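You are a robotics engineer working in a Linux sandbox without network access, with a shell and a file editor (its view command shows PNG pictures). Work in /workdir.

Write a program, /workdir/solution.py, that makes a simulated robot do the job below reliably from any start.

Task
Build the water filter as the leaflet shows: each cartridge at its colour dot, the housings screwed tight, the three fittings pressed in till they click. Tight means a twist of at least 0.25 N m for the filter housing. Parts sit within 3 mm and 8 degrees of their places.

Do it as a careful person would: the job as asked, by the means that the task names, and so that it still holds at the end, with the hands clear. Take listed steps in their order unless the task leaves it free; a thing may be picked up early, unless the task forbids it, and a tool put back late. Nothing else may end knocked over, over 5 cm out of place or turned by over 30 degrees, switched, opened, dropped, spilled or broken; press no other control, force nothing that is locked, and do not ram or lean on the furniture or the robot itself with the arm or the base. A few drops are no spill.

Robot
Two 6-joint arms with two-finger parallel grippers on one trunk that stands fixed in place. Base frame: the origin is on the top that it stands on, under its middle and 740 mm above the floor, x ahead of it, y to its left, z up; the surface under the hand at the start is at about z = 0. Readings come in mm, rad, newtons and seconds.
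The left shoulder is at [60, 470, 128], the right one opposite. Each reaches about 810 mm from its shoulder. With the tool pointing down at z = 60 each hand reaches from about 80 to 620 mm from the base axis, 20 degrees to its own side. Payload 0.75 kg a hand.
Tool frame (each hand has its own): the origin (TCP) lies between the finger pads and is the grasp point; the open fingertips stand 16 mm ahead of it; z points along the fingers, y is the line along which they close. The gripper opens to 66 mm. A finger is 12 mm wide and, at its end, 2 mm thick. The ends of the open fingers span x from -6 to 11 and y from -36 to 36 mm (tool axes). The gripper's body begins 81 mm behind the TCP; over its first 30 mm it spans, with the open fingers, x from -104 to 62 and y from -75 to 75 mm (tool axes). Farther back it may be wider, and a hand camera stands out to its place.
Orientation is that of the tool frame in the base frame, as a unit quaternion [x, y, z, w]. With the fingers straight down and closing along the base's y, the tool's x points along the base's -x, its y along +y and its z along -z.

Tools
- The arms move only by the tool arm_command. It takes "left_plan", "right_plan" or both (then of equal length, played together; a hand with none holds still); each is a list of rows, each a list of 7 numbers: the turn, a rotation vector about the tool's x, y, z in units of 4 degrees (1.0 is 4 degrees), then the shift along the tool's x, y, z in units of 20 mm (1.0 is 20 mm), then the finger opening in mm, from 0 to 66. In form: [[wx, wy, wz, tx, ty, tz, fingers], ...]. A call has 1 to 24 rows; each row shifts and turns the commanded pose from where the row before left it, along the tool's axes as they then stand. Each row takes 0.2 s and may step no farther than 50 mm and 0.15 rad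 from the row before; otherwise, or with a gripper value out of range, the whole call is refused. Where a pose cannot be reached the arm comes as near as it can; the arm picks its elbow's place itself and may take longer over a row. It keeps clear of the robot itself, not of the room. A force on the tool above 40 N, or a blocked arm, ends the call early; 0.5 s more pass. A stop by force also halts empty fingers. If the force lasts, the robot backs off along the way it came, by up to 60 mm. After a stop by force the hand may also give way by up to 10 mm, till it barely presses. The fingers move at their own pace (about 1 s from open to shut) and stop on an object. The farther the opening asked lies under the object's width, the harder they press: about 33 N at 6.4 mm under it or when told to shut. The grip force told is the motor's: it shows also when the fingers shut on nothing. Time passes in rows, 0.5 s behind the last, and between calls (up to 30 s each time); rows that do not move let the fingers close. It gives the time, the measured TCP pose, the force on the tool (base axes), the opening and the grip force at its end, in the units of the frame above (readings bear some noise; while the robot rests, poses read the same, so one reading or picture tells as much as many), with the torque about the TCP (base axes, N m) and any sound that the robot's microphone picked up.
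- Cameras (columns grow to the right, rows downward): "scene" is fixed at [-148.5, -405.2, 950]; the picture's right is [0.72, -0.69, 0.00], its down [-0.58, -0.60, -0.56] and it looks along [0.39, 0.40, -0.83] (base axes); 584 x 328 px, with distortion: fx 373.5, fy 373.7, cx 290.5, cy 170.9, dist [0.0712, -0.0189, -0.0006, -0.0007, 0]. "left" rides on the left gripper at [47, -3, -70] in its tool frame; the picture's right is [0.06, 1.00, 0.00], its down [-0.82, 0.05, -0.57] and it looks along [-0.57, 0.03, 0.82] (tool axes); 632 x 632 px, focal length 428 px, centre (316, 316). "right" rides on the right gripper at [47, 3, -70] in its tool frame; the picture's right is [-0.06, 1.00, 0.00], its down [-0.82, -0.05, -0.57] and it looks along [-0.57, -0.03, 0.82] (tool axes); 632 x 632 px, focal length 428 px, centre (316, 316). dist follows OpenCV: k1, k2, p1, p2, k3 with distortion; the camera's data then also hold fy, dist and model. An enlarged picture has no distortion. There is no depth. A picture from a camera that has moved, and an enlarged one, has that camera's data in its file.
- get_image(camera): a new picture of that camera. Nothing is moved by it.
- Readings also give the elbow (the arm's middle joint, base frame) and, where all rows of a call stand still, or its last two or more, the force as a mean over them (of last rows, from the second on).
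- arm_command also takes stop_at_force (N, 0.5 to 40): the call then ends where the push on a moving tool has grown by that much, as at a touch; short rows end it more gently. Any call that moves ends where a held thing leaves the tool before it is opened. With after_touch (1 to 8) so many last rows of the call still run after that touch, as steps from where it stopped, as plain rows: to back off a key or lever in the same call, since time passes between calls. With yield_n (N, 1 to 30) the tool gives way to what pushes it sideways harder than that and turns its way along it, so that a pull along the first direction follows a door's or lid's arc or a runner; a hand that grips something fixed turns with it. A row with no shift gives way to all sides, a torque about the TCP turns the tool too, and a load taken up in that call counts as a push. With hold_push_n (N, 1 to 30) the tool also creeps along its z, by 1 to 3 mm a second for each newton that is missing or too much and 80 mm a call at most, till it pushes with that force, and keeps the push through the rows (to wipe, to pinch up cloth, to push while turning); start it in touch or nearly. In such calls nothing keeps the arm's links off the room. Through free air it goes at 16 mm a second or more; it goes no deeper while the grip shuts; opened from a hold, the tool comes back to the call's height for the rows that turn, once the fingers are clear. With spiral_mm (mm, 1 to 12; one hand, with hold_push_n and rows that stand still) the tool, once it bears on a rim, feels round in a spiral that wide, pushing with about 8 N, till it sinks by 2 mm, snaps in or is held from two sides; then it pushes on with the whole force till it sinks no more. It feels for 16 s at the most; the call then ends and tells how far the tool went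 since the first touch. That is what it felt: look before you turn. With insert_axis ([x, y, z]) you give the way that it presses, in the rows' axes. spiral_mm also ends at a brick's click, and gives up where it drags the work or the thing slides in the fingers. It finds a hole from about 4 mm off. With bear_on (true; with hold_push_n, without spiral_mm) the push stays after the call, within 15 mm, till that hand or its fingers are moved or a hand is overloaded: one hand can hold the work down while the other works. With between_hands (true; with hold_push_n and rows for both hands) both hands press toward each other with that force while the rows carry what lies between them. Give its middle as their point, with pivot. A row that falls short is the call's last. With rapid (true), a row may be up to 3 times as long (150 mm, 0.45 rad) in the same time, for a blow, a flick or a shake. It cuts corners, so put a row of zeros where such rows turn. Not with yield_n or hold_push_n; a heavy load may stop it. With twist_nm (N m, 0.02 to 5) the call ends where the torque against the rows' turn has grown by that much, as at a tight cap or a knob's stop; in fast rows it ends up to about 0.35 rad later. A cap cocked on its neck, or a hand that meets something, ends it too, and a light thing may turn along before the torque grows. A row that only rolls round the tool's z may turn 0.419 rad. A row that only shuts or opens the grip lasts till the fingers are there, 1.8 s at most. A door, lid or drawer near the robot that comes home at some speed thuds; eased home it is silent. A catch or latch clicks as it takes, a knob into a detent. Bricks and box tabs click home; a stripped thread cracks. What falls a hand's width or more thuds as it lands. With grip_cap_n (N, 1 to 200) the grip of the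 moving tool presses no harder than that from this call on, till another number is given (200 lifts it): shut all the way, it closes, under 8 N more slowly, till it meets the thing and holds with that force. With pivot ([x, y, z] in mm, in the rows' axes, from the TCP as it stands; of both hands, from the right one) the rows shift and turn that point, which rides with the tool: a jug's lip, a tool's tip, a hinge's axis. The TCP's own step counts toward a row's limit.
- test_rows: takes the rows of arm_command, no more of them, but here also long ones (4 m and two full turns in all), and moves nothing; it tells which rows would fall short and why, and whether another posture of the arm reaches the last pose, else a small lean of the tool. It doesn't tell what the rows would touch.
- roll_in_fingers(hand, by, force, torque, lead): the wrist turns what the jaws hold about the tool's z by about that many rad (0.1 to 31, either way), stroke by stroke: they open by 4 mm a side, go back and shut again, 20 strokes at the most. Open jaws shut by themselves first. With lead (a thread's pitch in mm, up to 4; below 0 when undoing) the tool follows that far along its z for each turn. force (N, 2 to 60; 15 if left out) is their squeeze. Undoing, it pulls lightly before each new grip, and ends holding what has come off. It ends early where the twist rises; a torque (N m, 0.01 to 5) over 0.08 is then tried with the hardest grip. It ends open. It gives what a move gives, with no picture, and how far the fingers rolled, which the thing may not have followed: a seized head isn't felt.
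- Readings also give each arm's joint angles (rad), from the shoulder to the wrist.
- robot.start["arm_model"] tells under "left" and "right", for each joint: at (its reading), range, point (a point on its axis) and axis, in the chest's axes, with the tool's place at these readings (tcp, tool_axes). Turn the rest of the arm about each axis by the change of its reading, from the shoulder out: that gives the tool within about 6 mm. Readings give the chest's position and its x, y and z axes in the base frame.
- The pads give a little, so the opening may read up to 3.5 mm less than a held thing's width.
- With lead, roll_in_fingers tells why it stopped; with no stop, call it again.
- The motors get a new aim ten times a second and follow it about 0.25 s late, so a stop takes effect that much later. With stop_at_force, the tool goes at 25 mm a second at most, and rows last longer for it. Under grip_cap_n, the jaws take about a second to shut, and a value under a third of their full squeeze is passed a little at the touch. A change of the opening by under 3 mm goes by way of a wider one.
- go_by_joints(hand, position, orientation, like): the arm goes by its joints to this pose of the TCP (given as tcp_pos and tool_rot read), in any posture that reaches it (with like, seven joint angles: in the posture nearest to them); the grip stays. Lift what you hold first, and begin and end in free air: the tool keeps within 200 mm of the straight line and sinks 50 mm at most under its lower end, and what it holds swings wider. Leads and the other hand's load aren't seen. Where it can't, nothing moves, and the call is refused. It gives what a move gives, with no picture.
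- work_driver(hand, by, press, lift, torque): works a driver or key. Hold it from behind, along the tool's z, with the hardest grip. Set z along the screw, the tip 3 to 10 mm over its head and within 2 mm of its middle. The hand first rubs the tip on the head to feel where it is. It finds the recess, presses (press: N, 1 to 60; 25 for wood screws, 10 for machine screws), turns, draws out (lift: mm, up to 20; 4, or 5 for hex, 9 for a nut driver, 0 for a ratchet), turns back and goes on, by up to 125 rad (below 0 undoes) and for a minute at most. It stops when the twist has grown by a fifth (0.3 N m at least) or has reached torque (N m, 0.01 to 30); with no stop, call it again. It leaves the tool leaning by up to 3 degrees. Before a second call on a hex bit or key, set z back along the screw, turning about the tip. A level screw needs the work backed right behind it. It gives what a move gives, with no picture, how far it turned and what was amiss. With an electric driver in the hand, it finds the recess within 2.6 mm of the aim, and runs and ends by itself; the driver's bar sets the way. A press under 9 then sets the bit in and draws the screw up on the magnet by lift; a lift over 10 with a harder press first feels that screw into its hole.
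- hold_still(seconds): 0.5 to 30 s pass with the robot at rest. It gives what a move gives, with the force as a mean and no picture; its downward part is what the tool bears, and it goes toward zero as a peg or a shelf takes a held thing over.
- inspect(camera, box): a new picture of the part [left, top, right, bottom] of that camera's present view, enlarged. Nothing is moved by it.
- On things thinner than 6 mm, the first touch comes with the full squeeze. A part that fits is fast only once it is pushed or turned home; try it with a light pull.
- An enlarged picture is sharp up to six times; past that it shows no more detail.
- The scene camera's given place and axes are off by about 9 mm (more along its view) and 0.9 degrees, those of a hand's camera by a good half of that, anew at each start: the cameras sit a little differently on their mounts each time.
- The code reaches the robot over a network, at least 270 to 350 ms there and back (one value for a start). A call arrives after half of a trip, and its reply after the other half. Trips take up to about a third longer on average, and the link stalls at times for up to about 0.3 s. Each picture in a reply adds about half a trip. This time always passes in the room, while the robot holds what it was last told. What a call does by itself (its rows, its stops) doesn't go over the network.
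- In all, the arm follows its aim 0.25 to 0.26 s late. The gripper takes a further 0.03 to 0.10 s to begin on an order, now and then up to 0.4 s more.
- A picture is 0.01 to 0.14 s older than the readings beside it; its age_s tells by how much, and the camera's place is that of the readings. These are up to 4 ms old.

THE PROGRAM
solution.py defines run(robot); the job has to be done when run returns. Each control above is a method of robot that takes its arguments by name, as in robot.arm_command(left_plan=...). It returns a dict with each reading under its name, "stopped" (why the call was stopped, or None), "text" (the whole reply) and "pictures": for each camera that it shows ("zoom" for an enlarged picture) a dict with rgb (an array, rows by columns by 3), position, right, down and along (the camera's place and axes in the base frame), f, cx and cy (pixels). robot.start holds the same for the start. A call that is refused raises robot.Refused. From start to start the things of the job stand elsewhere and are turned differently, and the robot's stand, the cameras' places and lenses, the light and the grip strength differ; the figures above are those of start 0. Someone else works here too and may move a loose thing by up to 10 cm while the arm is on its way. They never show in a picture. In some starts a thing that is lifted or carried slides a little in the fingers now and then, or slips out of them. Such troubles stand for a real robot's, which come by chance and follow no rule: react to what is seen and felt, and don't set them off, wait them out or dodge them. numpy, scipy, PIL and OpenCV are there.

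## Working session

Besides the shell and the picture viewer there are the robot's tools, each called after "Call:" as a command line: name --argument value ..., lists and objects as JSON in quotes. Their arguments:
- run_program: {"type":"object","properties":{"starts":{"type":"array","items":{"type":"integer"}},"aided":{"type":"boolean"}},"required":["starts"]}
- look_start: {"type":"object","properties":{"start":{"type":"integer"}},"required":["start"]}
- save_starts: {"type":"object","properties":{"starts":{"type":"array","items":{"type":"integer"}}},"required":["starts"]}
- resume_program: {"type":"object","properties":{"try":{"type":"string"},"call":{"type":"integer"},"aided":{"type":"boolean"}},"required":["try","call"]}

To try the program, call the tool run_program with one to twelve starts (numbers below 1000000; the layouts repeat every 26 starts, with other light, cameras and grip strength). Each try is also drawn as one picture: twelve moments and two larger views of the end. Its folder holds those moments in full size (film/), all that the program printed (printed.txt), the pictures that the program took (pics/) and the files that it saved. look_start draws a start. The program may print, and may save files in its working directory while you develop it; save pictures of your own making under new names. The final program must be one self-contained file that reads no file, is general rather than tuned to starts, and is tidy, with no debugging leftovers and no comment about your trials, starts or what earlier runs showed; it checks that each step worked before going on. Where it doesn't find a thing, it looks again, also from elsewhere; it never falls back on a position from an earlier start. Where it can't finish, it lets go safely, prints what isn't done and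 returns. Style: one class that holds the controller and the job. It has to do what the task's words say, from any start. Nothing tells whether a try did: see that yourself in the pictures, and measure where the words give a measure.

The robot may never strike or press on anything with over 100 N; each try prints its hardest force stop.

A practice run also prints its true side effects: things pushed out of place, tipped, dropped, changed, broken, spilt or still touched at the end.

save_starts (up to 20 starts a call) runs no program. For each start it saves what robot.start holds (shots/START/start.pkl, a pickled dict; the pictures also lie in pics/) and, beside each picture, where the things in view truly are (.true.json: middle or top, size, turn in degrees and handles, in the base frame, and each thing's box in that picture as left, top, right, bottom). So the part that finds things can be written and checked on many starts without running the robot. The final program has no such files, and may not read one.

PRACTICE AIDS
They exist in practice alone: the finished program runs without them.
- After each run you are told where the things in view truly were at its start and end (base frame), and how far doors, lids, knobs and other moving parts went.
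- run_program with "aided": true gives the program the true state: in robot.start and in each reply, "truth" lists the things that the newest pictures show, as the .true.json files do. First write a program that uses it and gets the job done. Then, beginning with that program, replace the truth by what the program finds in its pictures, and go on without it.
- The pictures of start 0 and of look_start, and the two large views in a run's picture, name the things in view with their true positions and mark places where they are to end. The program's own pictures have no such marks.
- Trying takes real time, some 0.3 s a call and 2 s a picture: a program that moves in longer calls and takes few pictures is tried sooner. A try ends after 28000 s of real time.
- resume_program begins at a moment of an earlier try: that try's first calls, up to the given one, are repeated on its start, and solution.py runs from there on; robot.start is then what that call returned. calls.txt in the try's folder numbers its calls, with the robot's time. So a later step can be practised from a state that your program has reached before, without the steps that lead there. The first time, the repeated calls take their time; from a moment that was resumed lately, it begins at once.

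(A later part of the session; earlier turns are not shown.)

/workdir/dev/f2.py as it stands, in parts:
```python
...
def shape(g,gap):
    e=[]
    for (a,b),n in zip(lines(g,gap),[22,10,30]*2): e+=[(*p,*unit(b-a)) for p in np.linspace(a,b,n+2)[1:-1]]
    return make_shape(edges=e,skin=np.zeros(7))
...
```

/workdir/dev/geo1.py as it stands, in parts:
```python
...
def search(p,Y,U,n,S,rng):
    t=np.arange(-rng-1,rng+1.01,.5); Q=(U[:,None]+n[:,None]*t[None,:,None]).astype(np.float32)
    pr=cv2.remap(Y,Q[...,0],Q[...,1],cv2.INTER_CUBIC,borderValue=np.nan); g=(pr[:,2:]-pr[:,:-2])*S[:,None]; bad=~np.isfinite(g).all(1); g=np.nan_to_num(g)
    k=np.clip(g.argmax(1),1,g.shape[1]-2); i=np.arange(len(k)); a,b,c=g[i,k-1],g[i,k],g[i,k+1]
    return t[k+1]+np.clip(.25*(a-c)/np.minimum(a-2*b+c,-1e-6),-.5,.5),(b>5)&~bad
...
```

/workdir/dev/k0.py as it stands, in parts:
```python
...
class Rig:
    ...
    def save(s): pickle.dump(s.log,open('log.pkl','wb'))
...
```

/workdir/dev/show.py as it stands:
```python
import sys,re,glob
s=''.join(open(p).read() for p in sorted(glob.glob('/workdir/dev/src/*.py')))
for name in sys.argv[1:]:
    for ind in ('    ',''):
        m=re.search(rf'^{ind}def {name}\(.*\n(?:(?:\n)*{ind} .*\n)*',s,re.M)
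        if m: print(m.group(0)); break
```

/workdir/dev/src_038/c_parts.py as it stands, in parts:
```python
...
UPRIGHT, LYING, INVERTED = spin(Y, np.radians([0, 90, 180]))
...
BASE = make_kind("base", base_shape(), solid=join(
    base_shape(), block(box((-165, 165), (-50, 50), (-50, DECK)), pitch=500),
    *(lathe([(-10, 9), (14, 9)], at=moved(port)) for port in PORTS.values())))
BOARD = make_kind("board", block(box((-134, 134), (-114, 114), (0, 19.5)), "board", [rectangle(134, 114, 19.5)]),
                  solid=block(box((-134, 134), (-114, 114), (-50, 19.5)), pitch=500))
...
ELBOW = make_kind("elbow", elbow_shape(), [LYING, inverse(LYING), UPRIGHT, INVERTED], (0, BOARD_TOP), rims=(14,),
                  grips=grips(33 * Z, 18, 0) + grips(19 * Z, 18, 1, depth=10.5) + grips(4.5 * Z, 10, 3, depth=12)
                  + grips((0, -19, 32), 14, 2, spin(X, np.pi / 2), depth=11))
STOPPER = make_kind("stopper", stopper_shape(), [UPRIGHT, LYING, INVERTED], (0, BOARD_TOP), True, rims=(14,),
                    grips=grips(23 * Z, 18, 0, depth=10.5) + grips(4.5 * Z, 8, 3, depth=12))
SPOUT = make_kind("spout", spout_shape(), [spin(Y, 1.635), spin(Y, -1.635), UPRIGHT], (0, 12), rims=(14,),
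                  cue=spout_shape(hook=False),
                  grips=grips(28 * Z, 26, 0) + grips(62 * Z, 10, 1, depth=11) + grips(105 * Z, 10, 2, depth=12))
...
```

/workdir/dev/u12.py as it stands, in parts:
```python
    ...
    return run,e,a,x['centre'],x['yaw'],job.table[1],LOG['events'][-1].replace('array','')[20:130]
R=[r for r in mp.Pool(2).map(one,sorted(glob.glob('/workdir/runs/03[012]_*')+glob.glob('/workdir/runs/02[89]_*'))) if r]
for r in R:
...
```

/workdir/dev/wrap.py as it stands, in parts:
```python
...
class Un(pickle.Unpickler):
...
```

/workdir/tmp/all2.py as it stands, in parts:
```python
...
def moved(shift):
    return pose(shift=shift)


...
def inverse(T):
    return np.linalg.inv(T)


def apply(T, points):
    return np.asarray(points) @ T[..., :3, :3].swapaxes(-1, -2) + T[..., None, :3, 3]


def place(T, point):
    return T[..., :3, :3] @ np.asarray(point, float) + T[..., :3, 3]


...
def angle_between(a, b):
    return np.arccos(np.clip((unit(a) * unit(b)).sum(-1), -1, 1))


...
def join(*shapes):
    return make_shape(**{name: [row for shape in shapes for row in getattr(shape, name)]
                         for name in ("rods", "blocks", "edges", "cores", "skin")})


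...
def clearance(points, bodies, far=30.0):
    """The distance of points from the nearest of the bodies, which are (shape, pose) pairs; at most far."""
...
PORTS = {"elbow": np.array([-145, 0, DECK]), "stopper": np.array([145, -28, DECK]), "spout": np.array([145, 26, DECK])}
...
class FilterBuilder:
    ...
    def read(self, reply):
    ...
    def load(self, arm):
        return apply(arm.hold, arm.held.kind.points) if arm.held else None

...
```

View /workdir/tmp/b.png

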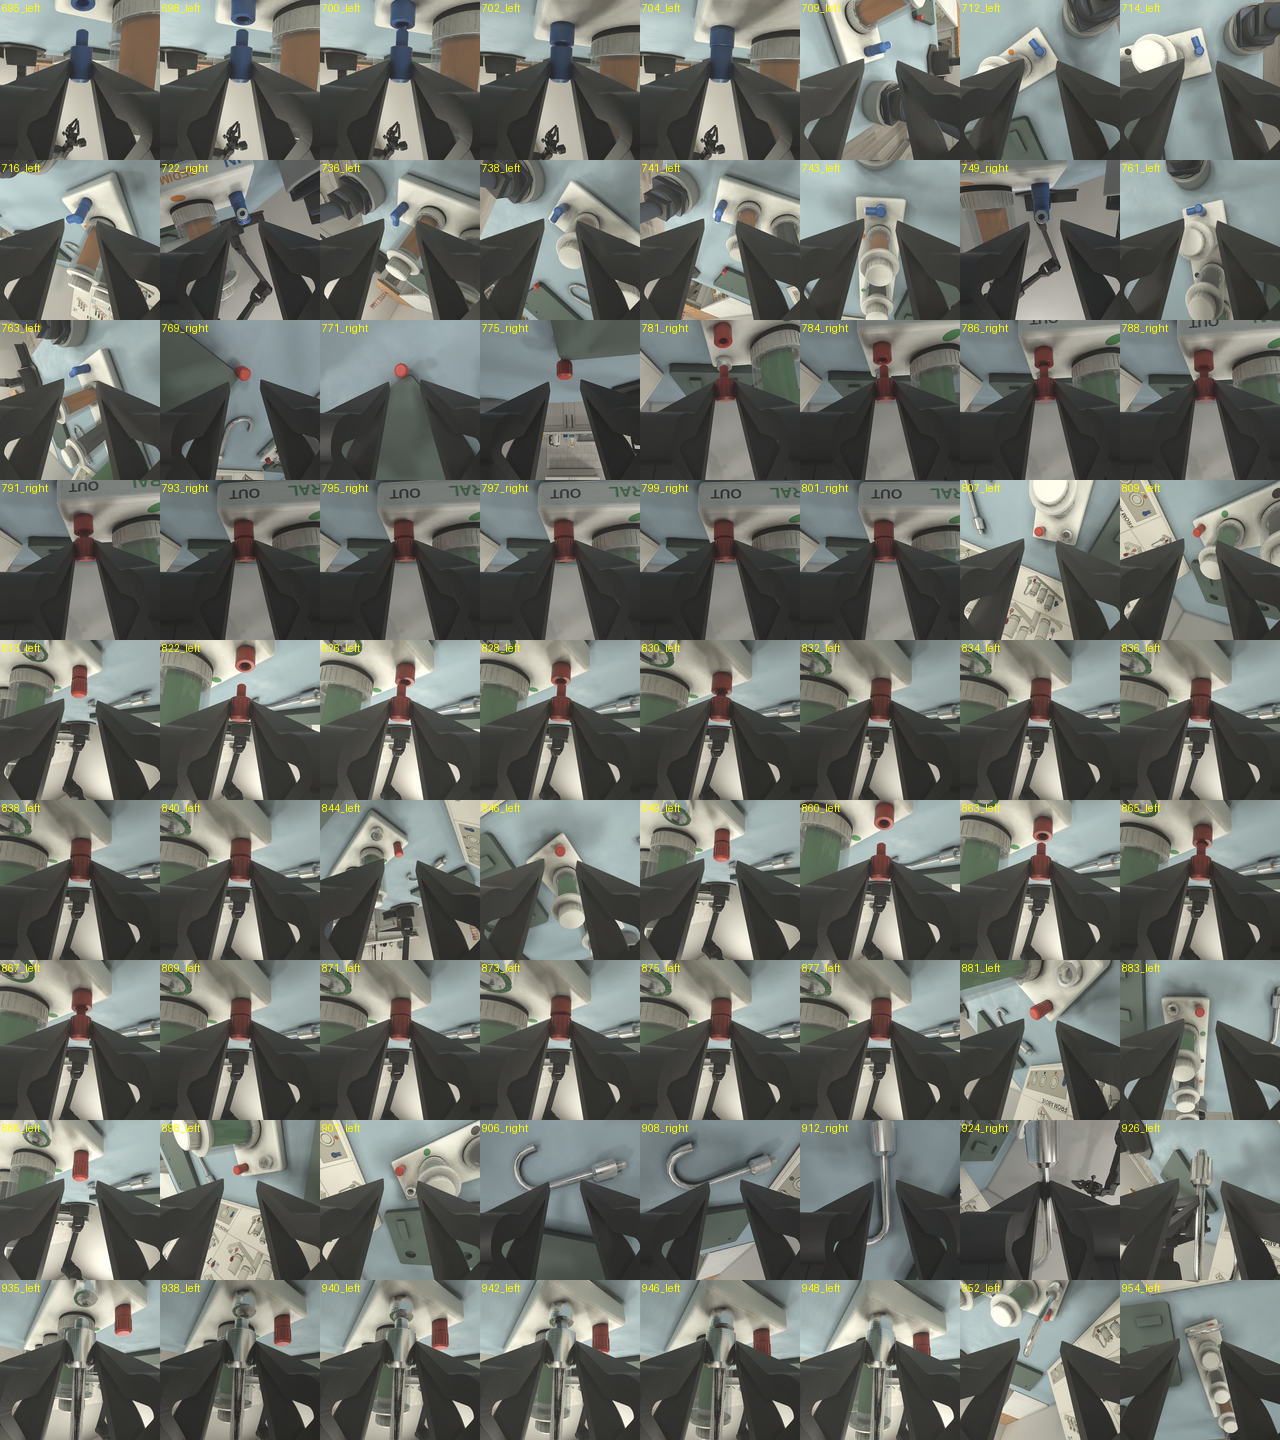

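View /workdir/tmp/a.png

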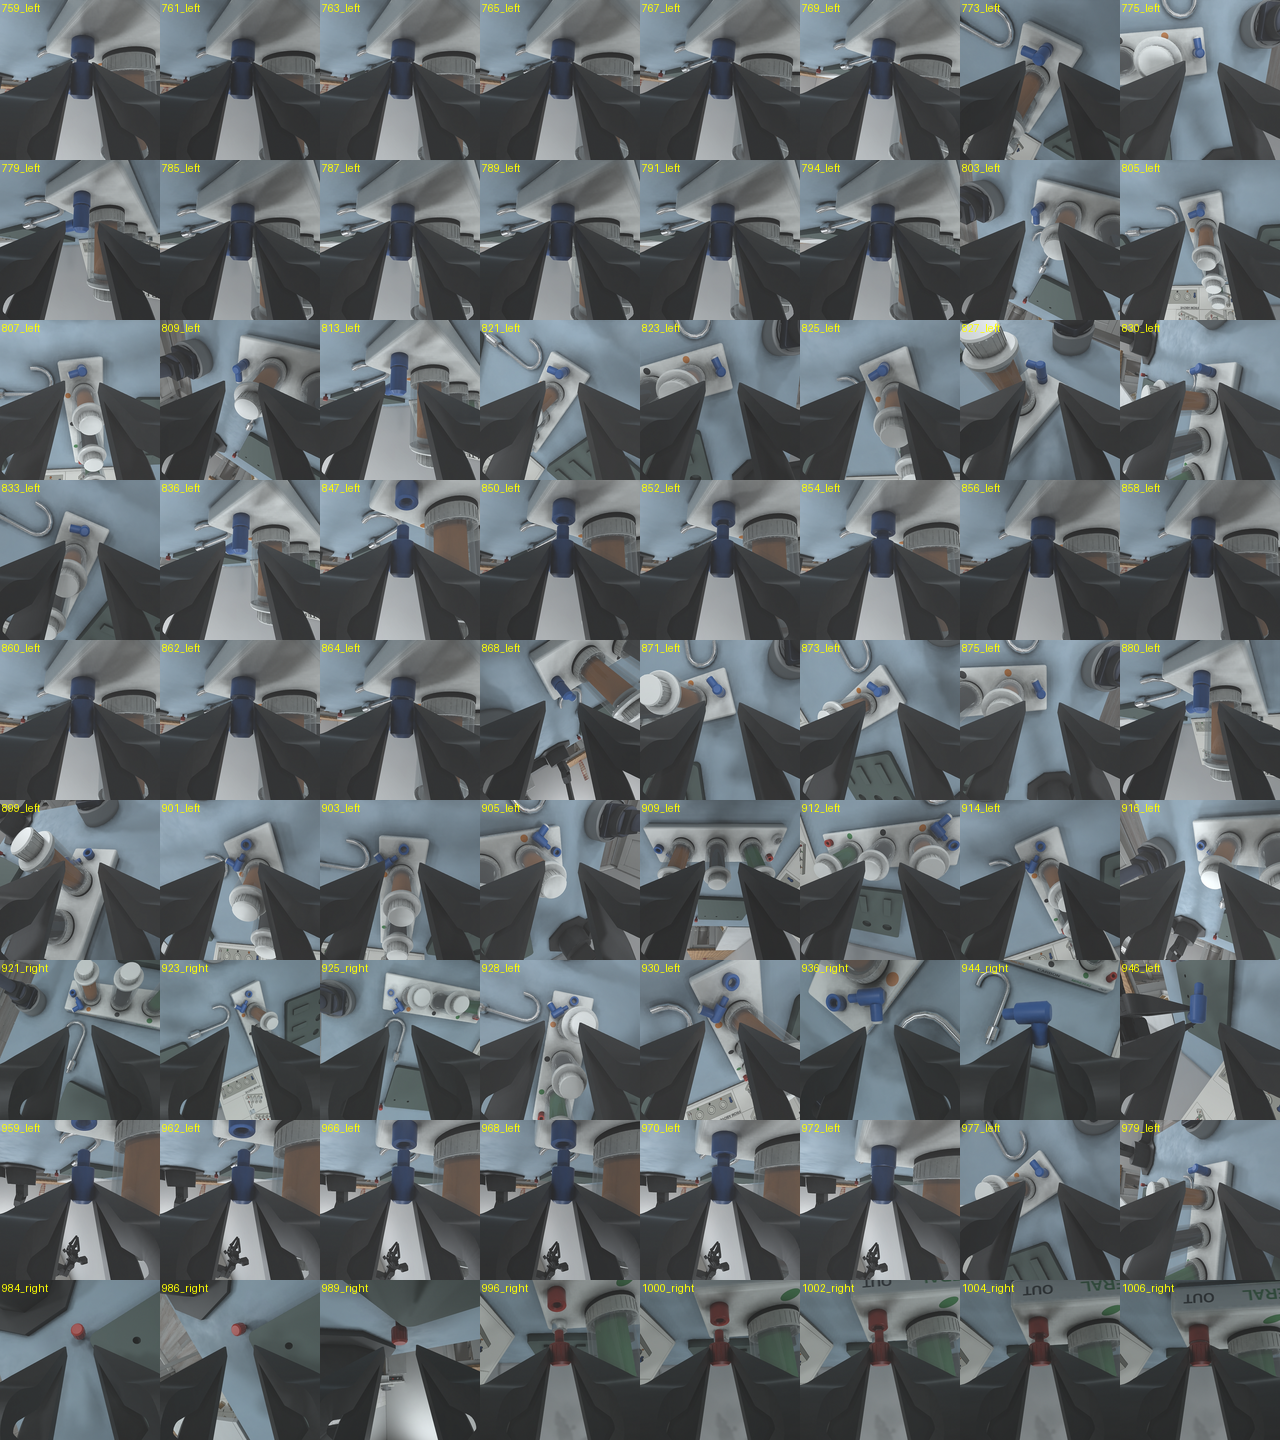

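```bash
cd /workdir/dev; cat > /tmp/q.py <<'E'
import glob,re,os
import numpy as np
for d in sorted(glob.glob('/workdir/runs/03[0127]_*')):
    ev=open(d+'/events.txt').read().split('\n'); out=[];cur=None
    for l in ev:
        m=re.search(r'SNAP (hover|adjust|before|setback|pass) ?(\w*)',l)
        if m:
            if cur: out.append(cur)
            cur=m[2][:2]+':' if m[1]=='hover' and m[2] in('elbow','stopper','spout') else 'ADJ:' if m[1]=='adjust' else None
        if cur is None: continue
        if re.search(r'\bsnap\b',l): cur+='*'
        if re.search(r'\bpop\b',l): cur+='POP'
        m=re.search(r'lowered to (-?\d+)\S* \[(.*?)\] \[(.*?)\]',l)
        if m and int(m[1])<6: f=list(map(float,m[3].split())); cur+=f'{m[1]}({f[2]:.0f}) '
    if cur: out.append(cur)
    print(os.path.basename(d)[1:].replace('start',''),' '.join(out))
E
python /tmp/q.py
```

```text
30_27 el:5(1) 5(-2) -3(2) *-6(-0)  st:5(6) 5(-1) *-3(5)  sp:5(-1) *-3(0) 
30_42 el:5(1) -3(3) *-6(1)  st:5(-1) *-3(3)  sp:5(-1) *-3(2) 
30_45 
30_47 el:5(1) *-3(6)  st:5(1) *-3(5)  sp:5(0) 5(-1) 5(-1) 5(-2) -3(-1) *-6(6) 
30_48 el:5(0) *-3(4)  st:5(-0) *-3(1)  sp:5(5) 5(0) -3(2) *-6(-2) 
30_49 el:5(1) *-3(3)  st:5(0) *-3(-1)  sp:5(-1) *-3(4) 
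30_50 el:5(0) *-3(2)  st:5(2) 5(0) *-3(-2)  sp:5(-1) *-3(3) 
30_51 el: el:5(-0) -3(2) -6(3) 2(-1) *-7(4)  st:5(2) 5(-1) *-3(1)  sp:5(7) 5(-1) -3(2) *-6(6)  sp:5(-1) *-3(0) 
31_52 el: el:5(1) *-3(3)  st: st: st:5(1) 5(3) 5(3)  st:5(6) 5(0) -3(-0) -6(2) 2(-1) *-7(5)  sp: sp:5(-1) -3(3) *-6(8) 
31_53 el:5(0) -3(0) *-6(1)  st:5(-2) -3(1) *-6(-0)  sp:5(-0) *-3(1) 
31_55 el:5(-1) *-3(4)  st:5(-1) -3(8) -6(14) 2(1) -7(12) -11(22)  st:5(-1) *-3(2)  sp:5(-0) *-3(2)  sp:5(6) 5(-2) *-3(5) 
31_56 el:5(1) *-3(2) POP st:5(1) *-3(4)  sp:5(0) *-3(4) 
31_58 el: el:5(4) 5(-1) *-3(2)  st:5(0) *-3(2)  sp:5(-1) *-3(3) 
31_59 el:5(0) 5(-0) -3(2) *-6(4)  st:5(1) *-3(4)  sp:5(-1) 5(-2) *-3(4) 
31_61 el:5(-2) *-3(2)  st:5(5) 5(-2) -3(2) *-6(6)  sp:5(1) *-3(1) 
31_62 el: el:5(-0) *-3(3) POP st:5(0) -3(1) *-6(4)  sp:5(0) 5(-2) 5(-2) 5(0) 5(-1) *-3(-1) 
31_63 el: el:5(7) 5(9) 5(-0) *-3(1)  st:5(12) 5(-1) *-3(9)  sp:5(-0) *-3(8) 
31_67 el:5(-1) *-3(4)  st:5(-1) -3(2) *-6(13)  sp: sp:5(0) *-3(6) 
31_70 el: el:5(5) 5(6) 5(3) 5(4) 5(6) 5(3) 5(4) 5(5) 5(6)  el: el:5(2) 5(-1) -3(3) *-6(5)  st:5(-2) *-3(2)  sp:5(-0) *-3(-0) 
31_71 el: el:5(10) 5(-2) *-3(2)  st:5(11) 5(-0) *-3(11)  sp:5(0) *-3(3) 
32_54 el:5(-1) *-3(4)  st:5(-0) -3(1) -6(9) 2(0) *-7(10)  sp: sp:5(0) *-3(1) 
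32_57 el: el:5(-2) *-3(6)  st:5(1) *-3(5)  sp:5(-1) -3(1) *-6(4) 
32_60 el: el:5(-0) -3(1) *-6(5)  st:5(0) 5(0) *-3(5)  sp:5(-2) -3(1) *-6(10) 
32_64 el:5(0) *-3(2)  st:5(0) *-3(2)  sp:5(-1) *-3(4) 
32_65 el: el:5(4) 5(8) 5(7) 5(-1) *-3(6)  el: el:5(-1) *-3(3)  st:5(0) *-3(5)  sp: sp:5(-1) -3(-0) -6(0) 2(-2) *-7(4) 
32_66 el:5(-0) *-3(4)  st:5(1) 5(0) -3(1) -6(4) 2(-0) -7(5) POP-11(8)  st:
32_68 el: el:5(0) *-3(5)  el:5(10) 5(11) 5(7)  el:5(2) *-3(1) 
32_69 el:5(4) 5(0) -3(-0) *-6(5)  st:5(-1) *-3(4)  sp:5(-0) *-3(3)  sp:5(-1) -3(3) *-6(4) 
32_72 el: el:5(-2) *-3(3)  st:5(1) *-3(4)  sp:5(0) 5(0) -3(1) *-6(5) 
32_73 el:5(-0) *-3(4)  st:5(-2) *-3(5)  sp:5(0) *-3(3) 
32_74 el:5(0) 5(-1) -3(5) *-6(6)  st:5(-1) *-3(10)  sp:5(-2) -3(5) *-6(1) 
32_75 el: el:5(-0) *-3(8)  st:5(1) 5(0) *-3(3)  sp:5(-1) *-3(4) 
37_100 el:5(0) *-3(6)  st:5(8) 5(0) *-3(-1)  sp:5(2) -3(5) *-6(5) 
37_101 el: el:5(0) *-3(5)  ADJ: ADJ:POP el:5(-0) *-3(1)  st:5(4) 5(-1) -3(2) -6(4) 2(2) -7(5) *-11(8)  sp:5(-2) *-3(2) 
37_77 el:5(1) -3(-0) *-6(3)  st:5(0) *-3(3)  sp:5(-1) *-3(2) 
37_81 el: el:5(-0) *-3(6)  st:5(-0) *-3(5)  sp:5(4) 5(-1) -3(2) *-6(6) 
37_83 el:5(-0) *-3(5)  st:5(0) 5(-0) -3(3) -6(5) 2(1) -7(6) -11(10)  ADJ:* sp:5(1) 5(0) *-3(1) 
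37_86 el:5(1) 5(-0) *-3(4)  st:5(5) 5(0) *-3(7)  sp:5(0) *-3(6)  ADJ:POP-3(2) *-6(7) 
37_90 el:5(0) -3(1) *-6(4)  st:5(-1) *-3(2)  sp:5(-0) *-3(6) 
37_91 el: el:5(1) *-3(2)  st:5(0) -3(-0) *-6(6)  sp: sp:5(-0) *-3(2) 
37_92 el:5(-2) *-3(0)  st:5(0) -3(2) *-6(6)  sp:5(-1) *-3(5) 
37_94 el: el:5(-0) *-3(3)  ADJ: st:5(3) 5(-2) *-3(5)  sp:5(-1) *-3(1) 
37_95 el:5(1) 5(-0) *-3(3)  st:5(0) *-3(-1)  sp:5(2) 5(0) *-3(4)  ADJ:POP*-3(5) 
37_96 el:5(2) 5(-1) -3(3) *-6(2)  st:5(-1) *-3(-2)  sp:5(-2) -3(1) *-6(6) 
```

```bash
cd /workdir/dev; cat > /tmp/q.py <<'E'
import glob,re,os,pickle,collections
C=collections.Counter()
for d in sorted(glob.glob('/workdir/runs/03[0127]_*')):
    L=pickle.load(open(d+'/log.pkl','rb'))
    for i,c in enumerate(L['calls']):
        for p in c['extra'].split('|'):
            if 'head pan' in p: continue
            C[c['name'],re.sub(r'[-\d.]+','#',p.strip())[:110]]+=1
for k,v in C.most_common(40): print(v,k)
E
python /tmp/q.py; W=150 ./ev 037_83 'head pan|fit#' | grep -A42 "SNAP hover stopper" | cut -c1-150
```

```text
24772 ('arm_command', '')
9126 ('get_image', 'taken')
745 ('go_by_joints', '')
165 ('arm_command', 'stops so far: #, the hardest at # N')
134 ('arm_command', 'heard: snap')
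96 ('arm_command', 'stopped in row # (left hand): the torque grew by the amount asked; the commanded pose is now the measured one')
45 ('arm_command', 'stopped in row # (right hand): the torque grew by the amount asked; the commanded pose is now the measured one')
13 ('go_by_joints', 'stops so far: #, the hardest at # N')
12 ('arm_command', 'heard: pop')
10 ('arm_command', 'stopped in row # (right hand): the held thing left the tool; the commanded pose is now the measured one')
7 ('arm_command', "right hand out of reach, approached as far as the arm can: row # (row #: the arm would meet the robot's body; ")
5 ('arm_command', 'heard: thud')
4 ('arm_command', 'stopped in row # (left hand): the held thing left the tool; the commanded pose is now the measured one')
1 ('arm_command', 'heard: thud, thud, thud')
1 ('arm_command', 'left hand out of reach, approached as far as the arm can: row # (row #: joint # at its end (# is at the should')
1 ('arm_command', 'stopped in row # (right hand): the force on the tool passed its limit at # N (the readings are from after the ')
1 ('arm_command', 'heard: thud, thud')
1 ('arm_command', 'stopped in row # (left hand): the force on the tool passed its limit at # N (the readings are from after the s')
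[721] SNAP hover stopper
[722] hold [-0.68 -0.93 0.58 -1.21 -0.28 0.08]
[722] base [-0.34 0.33 0.05]
[722] offset [-1. 1.16 36.12] tilt [-0.13 1.32 0.12]
[725] lowered to 21 [1.72 0.32 21.25] [-0.6 -0.1 0.5] 
[725] hold [0.05 0.05 -0.05 0.06 0.01 -0.11]
[725] base [0.23 -0.02 -0.04]
[725] offset [1.56 0.11 21.32] tilt [0.1 0.05 -0.28]
[727] lowered to 17 [-0.11 -1.32 16.15] [1.1 0.3 -0.4] 
[729] lowered to 5 [-0.57 1.6 9.03] [0.4 0.5 0.] 
[729] hold [0.11 0.02 -0.09 0.06 0.03 -0.08]
[729] base [-0.06 -0.07 0.01]
[729] offset [-0.46 1.59 9.04] tilt [-0. 0.82 -0.44]
[732] lowered to 5 [-0.73 1.17 2.43] [0. 0.9 -0.3] sway
[732] hold [0.15 0.08 -0.09 0.2 0.08 -0.34]
[732] base [-0.25 -0.86 -0.05]
[732] offset [-0.59 1.65 2.57] tilt [0.03 0.07 0.77]
[732] SNAP in stopper
[734] lowered to -3 [-0.62 1.79 0.67] [-1.5 -2.2 2.9] 
[736] lowered to -6 [-0.64 1.79 0.32] [-4.9 -6.8 5.3] 
[738] lowered to 2 [-0.22 1.75 1.22] [0.4 1. 0.6] 
[740] lowered to -7 [-0.74 2.03 0.08] [-3.5 -2.6 5.8] sway
[742] lowered to -11 [-0.64 2.8 0.23] [-6.2 -8.6 10.5] sway
[742] hold [0.42 0.06 -0.41 0.02 0.07 0.04]
[742] base [0.29 0.24 0.26]
[742] offset [-0.61 2.55 -0.07] tilt [1.97 -0.74 3.04]
[749] base [0.06 0.43 -0.28]
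[749] examined stopper [-0.15 0.01 0. -0.21 -0.08 0.33] 0.66 0.68
[749] SNAP adjust
[749] grips [0 16] [0, 144] [0 16] 1.85
[749] pick right 18 cost 0.92 1.85 lean 44.95 [0. 0. 45.]
[753] base [0.17 0.77 -0.01]
[757] at grip [0.19 0.01 0.35 0.84 -0.46 -0.04]
[758] robot: heard: snap
[758] gap 16.60 of 18
[758] SETBACK a pose is out of the right arm's reach
[758] SNAP setback
[767] base [-0.1 -1.26 0.11]
[767] examined stopper [-0.5 -0.12 0. 0.21 -0.14 0.02] 0.69 0.70
[767] SNAP before spout
[775] grips [0 54] [35, 0] [0 54] 60.00
[775] pick right 26 cost 0.24 16.57 lean 3.19 [0. 0. 45.]
[780] at grip [-0.09 0.08 -0.18 -0.48 0.02 0.88]
```

```bash
cd /workdir/dev; for r in 031_55 032_54 037_101 032_66; do echo == $r; W=150 ./ev $r 'head pan|fit#|\] base' | grep -B1 -A14 -m1 "SNAP in stopper" | cut -c1-150; done;  echo; W=150 ./ev 030_51 'head pan|fit#|\] base' | grep -B1 -A10 -m1 "SNAP in elbow"; W=150 ./ev 032_65 'head pan|fit#|\] base' | grep -B1 -A10 -m1 "SNAP in spout"
```

```text
== 031_55
[783] offset [-1.07 0.12 5.37] tilt [-0.18 0.76 -0.23]
[783] SNAP in stopper
[785] lowered to -3 [-0.66 0.45 1.97] [-2.3 -2. 8.1] 
[787] lowered to -6 [-0.9 0.82 1.94] [-4.3 -8.4 14.] 
[789] lowered to 2 [-0.91 0.74 2.24] [1. 0.8 1.3] 
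[791] lowered to -7 [-1.1 0.84 2.12] [-6.5 -6.4 12.2] sway
[793] lowered to -11 [-1.47 1.03 1.96] [-10.5 -14.7 22.2] sway
[793] hold [-0.07 -0.05 0.07 0.01 0.02 -0.01]
[793] offset [-1.24 0.43 2.65] tilt [2.41 2.38 0.61]
[799] examined stopper [-0.37 -0.52 0. 0.43 -0.35 1.33] 0.65 0.69
[799] SETBACK the stopper does not sit right
[799] SNAP setback
[803] grips [2 67] [48, 192] [2 67] 1.05
[803] pick right 18 cost 0.43 1.05 lean 29.50 [0. 0. 45.]
[808] at grip [0.05 0.07 0.21 0.42 -0.97 0.37]
[809] gap 16.30 of 18
== 032_54
[694] offset [-1.39 0.27 6.99] tilt [-0.23 -0.34 0.23]
[694] SNAP in stopper
[696] lowered to -3 [-1.95 0.56 -0.41] [-0.2 0. 1.] 
[698] lowered to -6 [-1.85 0.36 -0.73] [-3.3 -4.6 9.4] 
[700] lowered to 2 [-1.37 0.16 0.63] [1.2 2.3 0.1] 
[701] robot: heard: snap
[702] lowered to -7 [-1.24 0.22 -0.79] [-2.6 -5.3 10.4] sway
[702] hold [-0.33 0.92 -0.11 1.36 -0.15 -2.]
[702] offset [1.19 -0.37 0.35] tilt [1.43 -0.6 2.43]
[708] examined stopper [0.14 -0.17 0. -0.03 0.05 -0.18] 0.72 0.69
[708] SNAP before spout
[713] grips [0 34] [5, 44] [0 34] 60.13
[713] pick right 26 cost 0.46 20.43 lean 31.63 [0. 0. 45.]
[719] at grip [-0.16 0.12 0.21 0.25 -0.05 -0.35]
[720] gap 24.60 of 26
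[721] SNAP pass spout
== 037_101
[873] offset [-0.14 1.18 5.48] tilt [0. -0.28 -0.05]
[873] SNAP in stopper
[875] lowered to -3 [0.39 1.85 0.84] [-0.1 -1.6 2.3] 
[877] lowered to -6 [0.38 1.95 -0.07] [0.8 -0.3 4.2] 
[879] lowered to 2 [0.09 1.27 -0.16] [1. 1.5 2.5] 
[881] lowered to -7 [-0.03 1.55 -0.16] [-1.5 -1.3 4.7] sway
[883] lowered to -11 [0.22 1.83 0.] [-2.6 -4.2 8.3] sway
[883] hold [-0.1 0.17 0.1 0.06 -0.02 -0.17]
[883] offset [-0.03 1.58 0.1] tilt [-0.03 1.12 1.37]
[892] examined stopper [-0.45 0.18 -0. -0.05 -0.35 0.06] 0.74 0.77
[892] SNAP before spout
[899] grips [0 18] [74, 0] [0 18] 60.01
[899] pick right 26 cost 0.10 15.05 lean 10.37 [0. 0. 45.]
[906] at grip [-0.31 0.32 -0.13 0.94 1.76 1.59]
[907] gap 24.80 of 26
[908] SNAP pass spout
== 032_66
[657] offset [-0. 0.98 8.47] tilt [-0.74 -0.05 0.66]
[657] SNAP in stopper
[659] lowered to -3 [0.2 1.05 1.38] [0.8 1.4 0.8] 
[661] lowered to -6 [0.15 1.46 1.] [-2.2 -1.1 3.7] 
[663] lowered to 2 [-0.02 0.73 1.56] [3.5 3.2 -0.1] 
[665] lowered to -7 [-0.59 0.63 0.5] [-2.6 -3.2 4.7] sway
[666] robot: heard: pop
[667] lowered to -11 [-0.34 0.89 0.38] [-3.1 -6. 8.] sway
[667] hold [0.14 0.54 -0.13 -0.28 0.03 0.41]
[667] offset [-0.37 1.58 0.35] tilt [-1.56 -0.46 1.13]
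[674] examined stopper [-0.24 -0.52 0. 0.17 0.12 -0.44] 0.77 0.79
[674] SETBACK the stopper does not sit right
[674] SNAP setback
[679] grips [7 21] [120, 144] [7 21] 2.70
[679] pick right 18 cost 1.17 2.70 lean 45.46 [0. 0. 45.]
[687] at grip [0.16 0.27 -0.09 -0.34 0.02 -1.41]

[1072] offset [0.17 -1.2 5.9] tilt [1.86 0.14 -0.35]
[1072] SNAP in elbow
[1074] lowered to -3 [-0.5 -1.07 1.46] [0.4 -2.1 2.5] 
[1076] lowered to -6 [-0.55 -1.45 1.34] [-0.1 0.4 2.7] 
[1078] lowered to 2 [-0.28 -1.12 1.72] [-0.2 4. -0.6] 
[1079] robot: heard: snap
[1080] lowered to -7 [-1.51 -0.84 0.32] [-1.9 -1.8 4.5] sway
[1080] hold [-1.25 -2.59 2.03 0.42 -0.36 -0.74]
[1080] offset [-0.12 -1.24 0.13] tilt [-0.48 0.57 1.58]
[1088] examined elbow [-0.32 -0.37 1.74 0.31 -0.16 0.1] 0.70 0.68
[1088] SNAP before stopper
[1092] grips [49 134] [168, 0] [49 134] 0.82
[884] offset (True, None) [-0.45 -1.05 8.99] tilt [-0.39 -0.18 0.19]
[884] SNAP in spout
[886] lowered to -3 [-0.07 -1.19 -0.35] [-2. 1.9 -0.5] 
[888] lowered to -6 [0.47 -1.37 -0.37] [-2.9 2.3 0.4] 
[890] lowered to 2 [-0.67 -1.32 1.66] [-1.7 -0.8 -2.3] 
[891] robot: heard: snap
[892] lowered to -7 [0.73 -1.21 -1.89] [-1.1 2. 4.1] sway
[892] hold [0.42 -0.33 -0.84 0.06 0.13 -0.11]
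[892] offset (True, None) [-0.23 -1.5 -1.83] tilt [-0.6 -0.25 -0.37]
[900] examined spout [0.14 -0.21 0.37 -0.38 0.27 0.64] 0.57 0.56
[903] END [('oracar', -85, 0, 78, 309), ('housea', 0, 0, 31, 104), ('blacar', 1, -1, 78, 61), ('housea', 85, 0, 31, 317), ('grecar', 85, 0, 78, 71), (
[903] SNAP end
```

```bash
cd /workdir/dev; cat > u18.py <<'E'
from fake import *
import io
R=[]
for d in sorted(glob.glob('/workdir/runs/03[0127]_*')+glob.glob('/workdir/runs/02[89]_*')+glob.glob('/workdir/runs/039_*')):
    L=pickle.load(open(d+'/log.pkl','rb'))
    for k,s in enumerate(L['snaps']):
        if s[1] in('in elbow','in stopper','in spout'):
            st=Un(io.BytesIO(s[2])).load(); arm=[a for a in st['arms'] if a.held][0]
            end=L['snaps'][k+1][0]
            ev=[e for e in L['events'] if s[0]<int(e[1:e.index(']')])<=end]
            n=sum('lowered to' in e for e in ev); sn=any('heard: snap' in e for e in ev)
            T=inverse(arm.hold); tips=apply(T,[(x,sg*arm.gap/2,16) for x in(-1.6,8.3) for sg in(-1,1)])
            R.append((s[1][3:],n,sn,round(tips[:,2].min()-14,1),round(np.degrees(angle_between(T[:3,2],-Z))),arm.width,os.path.basename(d)[1:].replace('start','')))
for k in PORTS:
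    print(k)
    for n in range(7):
        r=[x for x in R if x[0]==k and x[1]==n]
        if r: print(' presses',n,len(r),' '.join(f"{x[3]}/{x[4]}{'' if x[2] else '!'+x[6]}" for x in sorted(r,key=lambda x:x[3])))
E
python u18.py
```

```text
elbow
 presses 1 50 7.6/45 8.3/64 9.1/65 9.1/60 9.2/60 9.4/60 9.5/47 9.6/58 9.6/70 9.6/82 9.8/47 9.8/56 9.9/45 10.0/35 10.1/60 10.1/60 10.2/45 10.2/60 10.2/73 10.3/60 10.4/34 10.5/57 10.6/61 10.6/60 10.6/45 10.6/61 10.7/62 10.7/59 10.8/63 11.0/60 11.1/58 11.1/47 11.1/45 11.2/47 11.2/60 11.3/57 11.3/61 11.3/45 11.3/76 11.5/60 11.6/48 11.6/45 11.7/60 12.2/57 12.2/72 12.3/74 12.4/58 13.7/75 13.7/75 14.9/65
 presses 2 14 7.4/70 7.4/65 9.0/45 9.4/69 10.0/75 10.1/47 10.2/57 10.3/60 11.2/34 11.5/77 12.2/60 12.9/46 14.4/56 14.5/49
 presses 4 1 11.2/75
stopper
 presses 1 47 0.1/30 0.4/60 0.6/29 0.8/30 0.8/57 0.9/30 0.9/58 0.9/30 1.1/30 1.1/30 1.2/14 1.2/30 1.2/30 1.3/32 1.3/31 1.3/45 1.3/30 1.3/45 1.4/30 1.4/30 1.4/31 1.4/30 1.6/30 1.6/30 1.8/30 1.8/14 1.9/30 1.9/30 1.9/30 1.9/30 2.0/29 2.0/31 2.1/44 2.1/34 2.2/30 2.4/29 2.5/30 2.6/34 2.6/30 2.6/59 2.8/29 2.9/32 3.3/14 3.3/30 3.7/30 4.3/15 7.0/14
 presses 2 7 -0.2/44 0.3/30 0.8/30 1.3/30 1.4/45 3.4/29 3.8/29
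 presses 4 3 -0.2/30!28_38 0.8/30 1.4/45
 presses 5 4 -1.8/30!31_55 0.1/44!37_83 0.2/45!32_66 0.7/45
spout
 presses 1 42 2.4/45 3.6/45 3.8/60 4.3/45 4.4/45 4.6/60 4.8/58 4.9/47 5.0/45 5.1/45 5.1/46 5.3/45 5.6/45 5.7/45 6.3/44 16.3/49 38.9/31 39.2/31 39.5/30 39.7/31 39.7/30 39.8/31 40.1/30 40.4/30 40.7/45 40.8/30 40.8/32 40.8/33 40.9/30 41.0/30 41.1/45 41.2/30 42.0/31 47.7/31 47.7/32 83.3/75 85.5/62 85.9/44 86.0/1 86.3/15 87.0/46 87.6/1
 presses 2 15 3.8/45 5.1/58 5.8/59 6.0/46 6.1/45 6.1/60 6.2/59 40.0/30 41.0/30 42.4/32 83.9/14 86.0/14 86.4/15 90.7/76 91.5/65
 presses 4 4 40.0/45 40.3/34 86.0/21 93.3/10!28_34
```

```bash
cd /workdir/runs; python - <<'E'
from PIL import Image,ImageDraw
F=['038_start104/pics/765_left','038_start104/pics/789_left','038_start104/pics/860_left','038_start104/pics/972_left','038_start114/pics/795_right','038_start114/pics/834_left','038_start114/pics/873_left','038_start114/pics/888_left']
import glob
o=Image.new('RGB',(1280,800))
for i,f in enumerate(F):
    try: m=Image.open(f+'.png').convert('RGB').crop((245,110,405,310)).resize((320,400),Image.LANCZOS).point(lambda v:255*(v/255)**.6)
    except Exception as e: print(e); continue
    ImageDraw.Draw(m).text((2,2),f,fill='yellow'); o.paste(m,(i%4*320,i//4*400))
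o.save('/workdir/tmp/a.png')
E
```

```text
[Errno 2] No such file or directory: '038_start114/pics/888_left.png'
```

View /workdir/tmp/a.png

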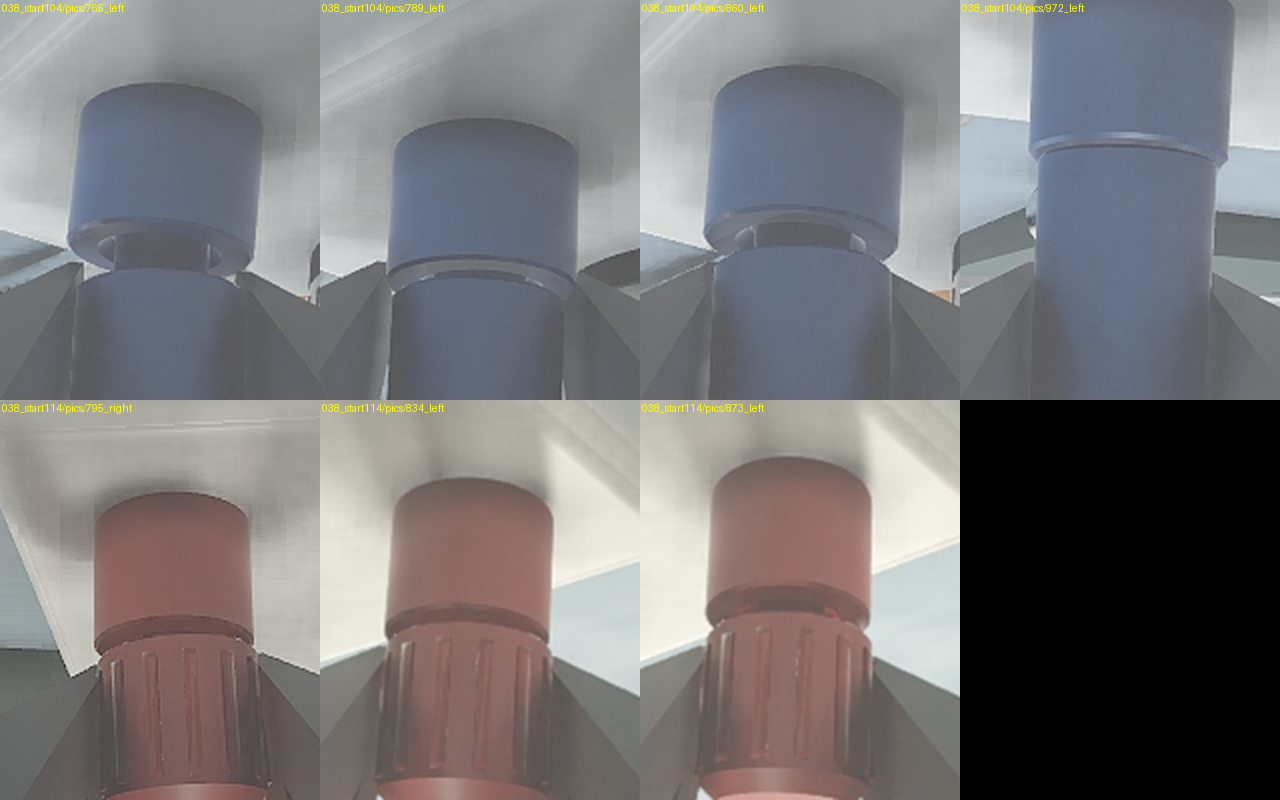

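```bash
cd /workdir/dev; python show.py clearance distance_to; cat > /tmp/q.py <<'E'
import sys; sys.path.insert(0,'/workdir/dev')
from fake import *
for k in (ELBOW,STOPPER,SPOUT):
    for name,T,B in (('hole',moved(6*Z),[(BOARD.solid,UPRIGHT)]),('port',moved(PORTS[k.name]),[(BASE.solid,UPRIGHT)])):
        m=place(T,k.shape.middle*Z); P=np.r_[[m,m+10*Z],apply(T,k.points)]; r=np.minimum(clearance(P,B),P[:,2]); print(k.name,name,r[:2],r.min(),(r<-5).mean())
E
python /tmp/q.py; grep -n "14" src/c_parts.py | cut -c1-140
```

```text
def clearance(points, bodies, far=30.0):
    """The distance of points from the nearest of the bodies, which are (shape, pose) pairs; at most far."""
    flat = points.reshape(-1, 3)
    nearest = np.full(len(flat), far)
    if not len(flat):
        return nearest.reshape(points.shape[:-1])
    bounds = np.array(box(*np.stack([flat.min(0), flat.max(0)], 1)))
    for shape, T in bodies:
        back, low, high = inverse(T), shape.low - far, shape.high + far
        local = apply(back, bounds)
        if (local.max(0) > low).all() and (local.min(0) < high).all():
            local = apply(back, flat)
            close = np.flatnonzero(((local > low) & (local < high)).all(1))
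            if len(close):
                nearest[close] = np.minimum(nearest[close], distance_to(shape, local[close]))
    return nearest.reshape(points.shape[:-1])

def distance_to(shape, points):
    """The distance of points, given in the shape's frame, from the shape; below zero inside it."""
    nearest = np.full(points.shape[:-1], np.inf)
    for a, b, r0, r1, bore in shape.rods:
        length, offset = norm(b - a), points - a
        along = offset @ (b - a) / length
        radial = np.sqrt(np.maximum(np.einsum("...i,...i", offset, offset) - along ** 2, 0))
        side = radial - r0 - (r1 - r0) * np.clip(along / length, 0, 1)
        side = np.maximum(side, bore - radial) if bore else side
        end = np.maximum(-along, along - length)
        nearest = np.minimum(nearest, np.where((side > 0) & (end > 0), np.hypot(side, end), np.maximum(side, end)))
    for planes in shape.blocks:
        nearest = np.minimum(nearest, (points @ planes[:, :3].T + planes[:, 3]).max(-1))
    return nearest

elbow hole [ 7.5 17.5] -13.5 0.20512820512820512
elbow port [ 7. 17.] -9.0 0.08547008547008547
stopper hole [ 2.5 12.5] -13.5 0.2823529411764706
stopper port [ 2. 12.] -9.0 0.25882352941176473
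spout hole [30. 30.] -13.5 0.05813953488372093
spout port [30. 30.] -9.0 0.023255813953488372
61:PORTS = {"elbow": np.array([-145, 0, DECK]), "stopper": np.array([145, -28, DECK]), "spout": np.array([145, 26, DECK])}
66:THREAD_TOP, SEAL_TOP = 14.0, 5.0    # heights of a housing over the deck: set on, and screwed down
97:        for end in (np.eye(4), pose(np.pi * X, 100 * Z))), lathe([(99, 14), (99.55, 14)], tint, 11, rims=[]))
109:    return lathe([(0, radius - 1), (1.5, radius), (14, radius)], tint, rims=[(0, radius - 1)])
114:    return join(stem_shape(5, "blue"), lathe([(14, 9), (39, 9), (42, 6)], "blue"),
119:    return join(stem_shape(4, "red"), lathe([(14, 9), (30, 9), (32, 7)], "red"))
125:    return join(stem_shape(6, "any"), lathe([(14, 13), (40, 13), (44, 9)], "grey"),
173:    *(lathe([(-10, 9), (14, 9)], at=moved(port)) for port in PORTS.values())))
174:BOARD = make_kind("board", block(box((-134, 134), (-114, 114), (0, 19.5)), "board", [rectangle(134, 114, 19.5)]),
175:                  solid=block(box((-134, 134), (-114, 114), (-50, 19.5)), pitch=500))
176:BAR = make_kind("bar", block(box((-14, 14), (-40, 40), (BOARD_TOP, BAR_TOP))))
180:                 grips=grips(2.5 * Z, 55, 0, depth=11, lean=0.8) + grips(2.5 * Z, 55, 3, depth=14.6, lean=0.1))
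187:ELBOW = make_kind("elbow", elbow_shape(), [LYING, inverse(LYING), UPRIGHT, INVERTED], (0, BOARD_TOP), rims=(14,),
189:                  + grips((0, -19, 32), 14, 2, spin(X, np.pi / 2), depth=11))
190:STOPPER = make_kind("stopper", stopper_shape(), [UPRIGHT, LYING, INVERTED], (0, BOARD_TOP), True, rims=(14,),
192:SPOUT = make_kind("spout", spout_shape(), [spin(Y, 1.635), spin(Y, -1.635), UPRIGHT], (0, 12), rims=(14,),
```

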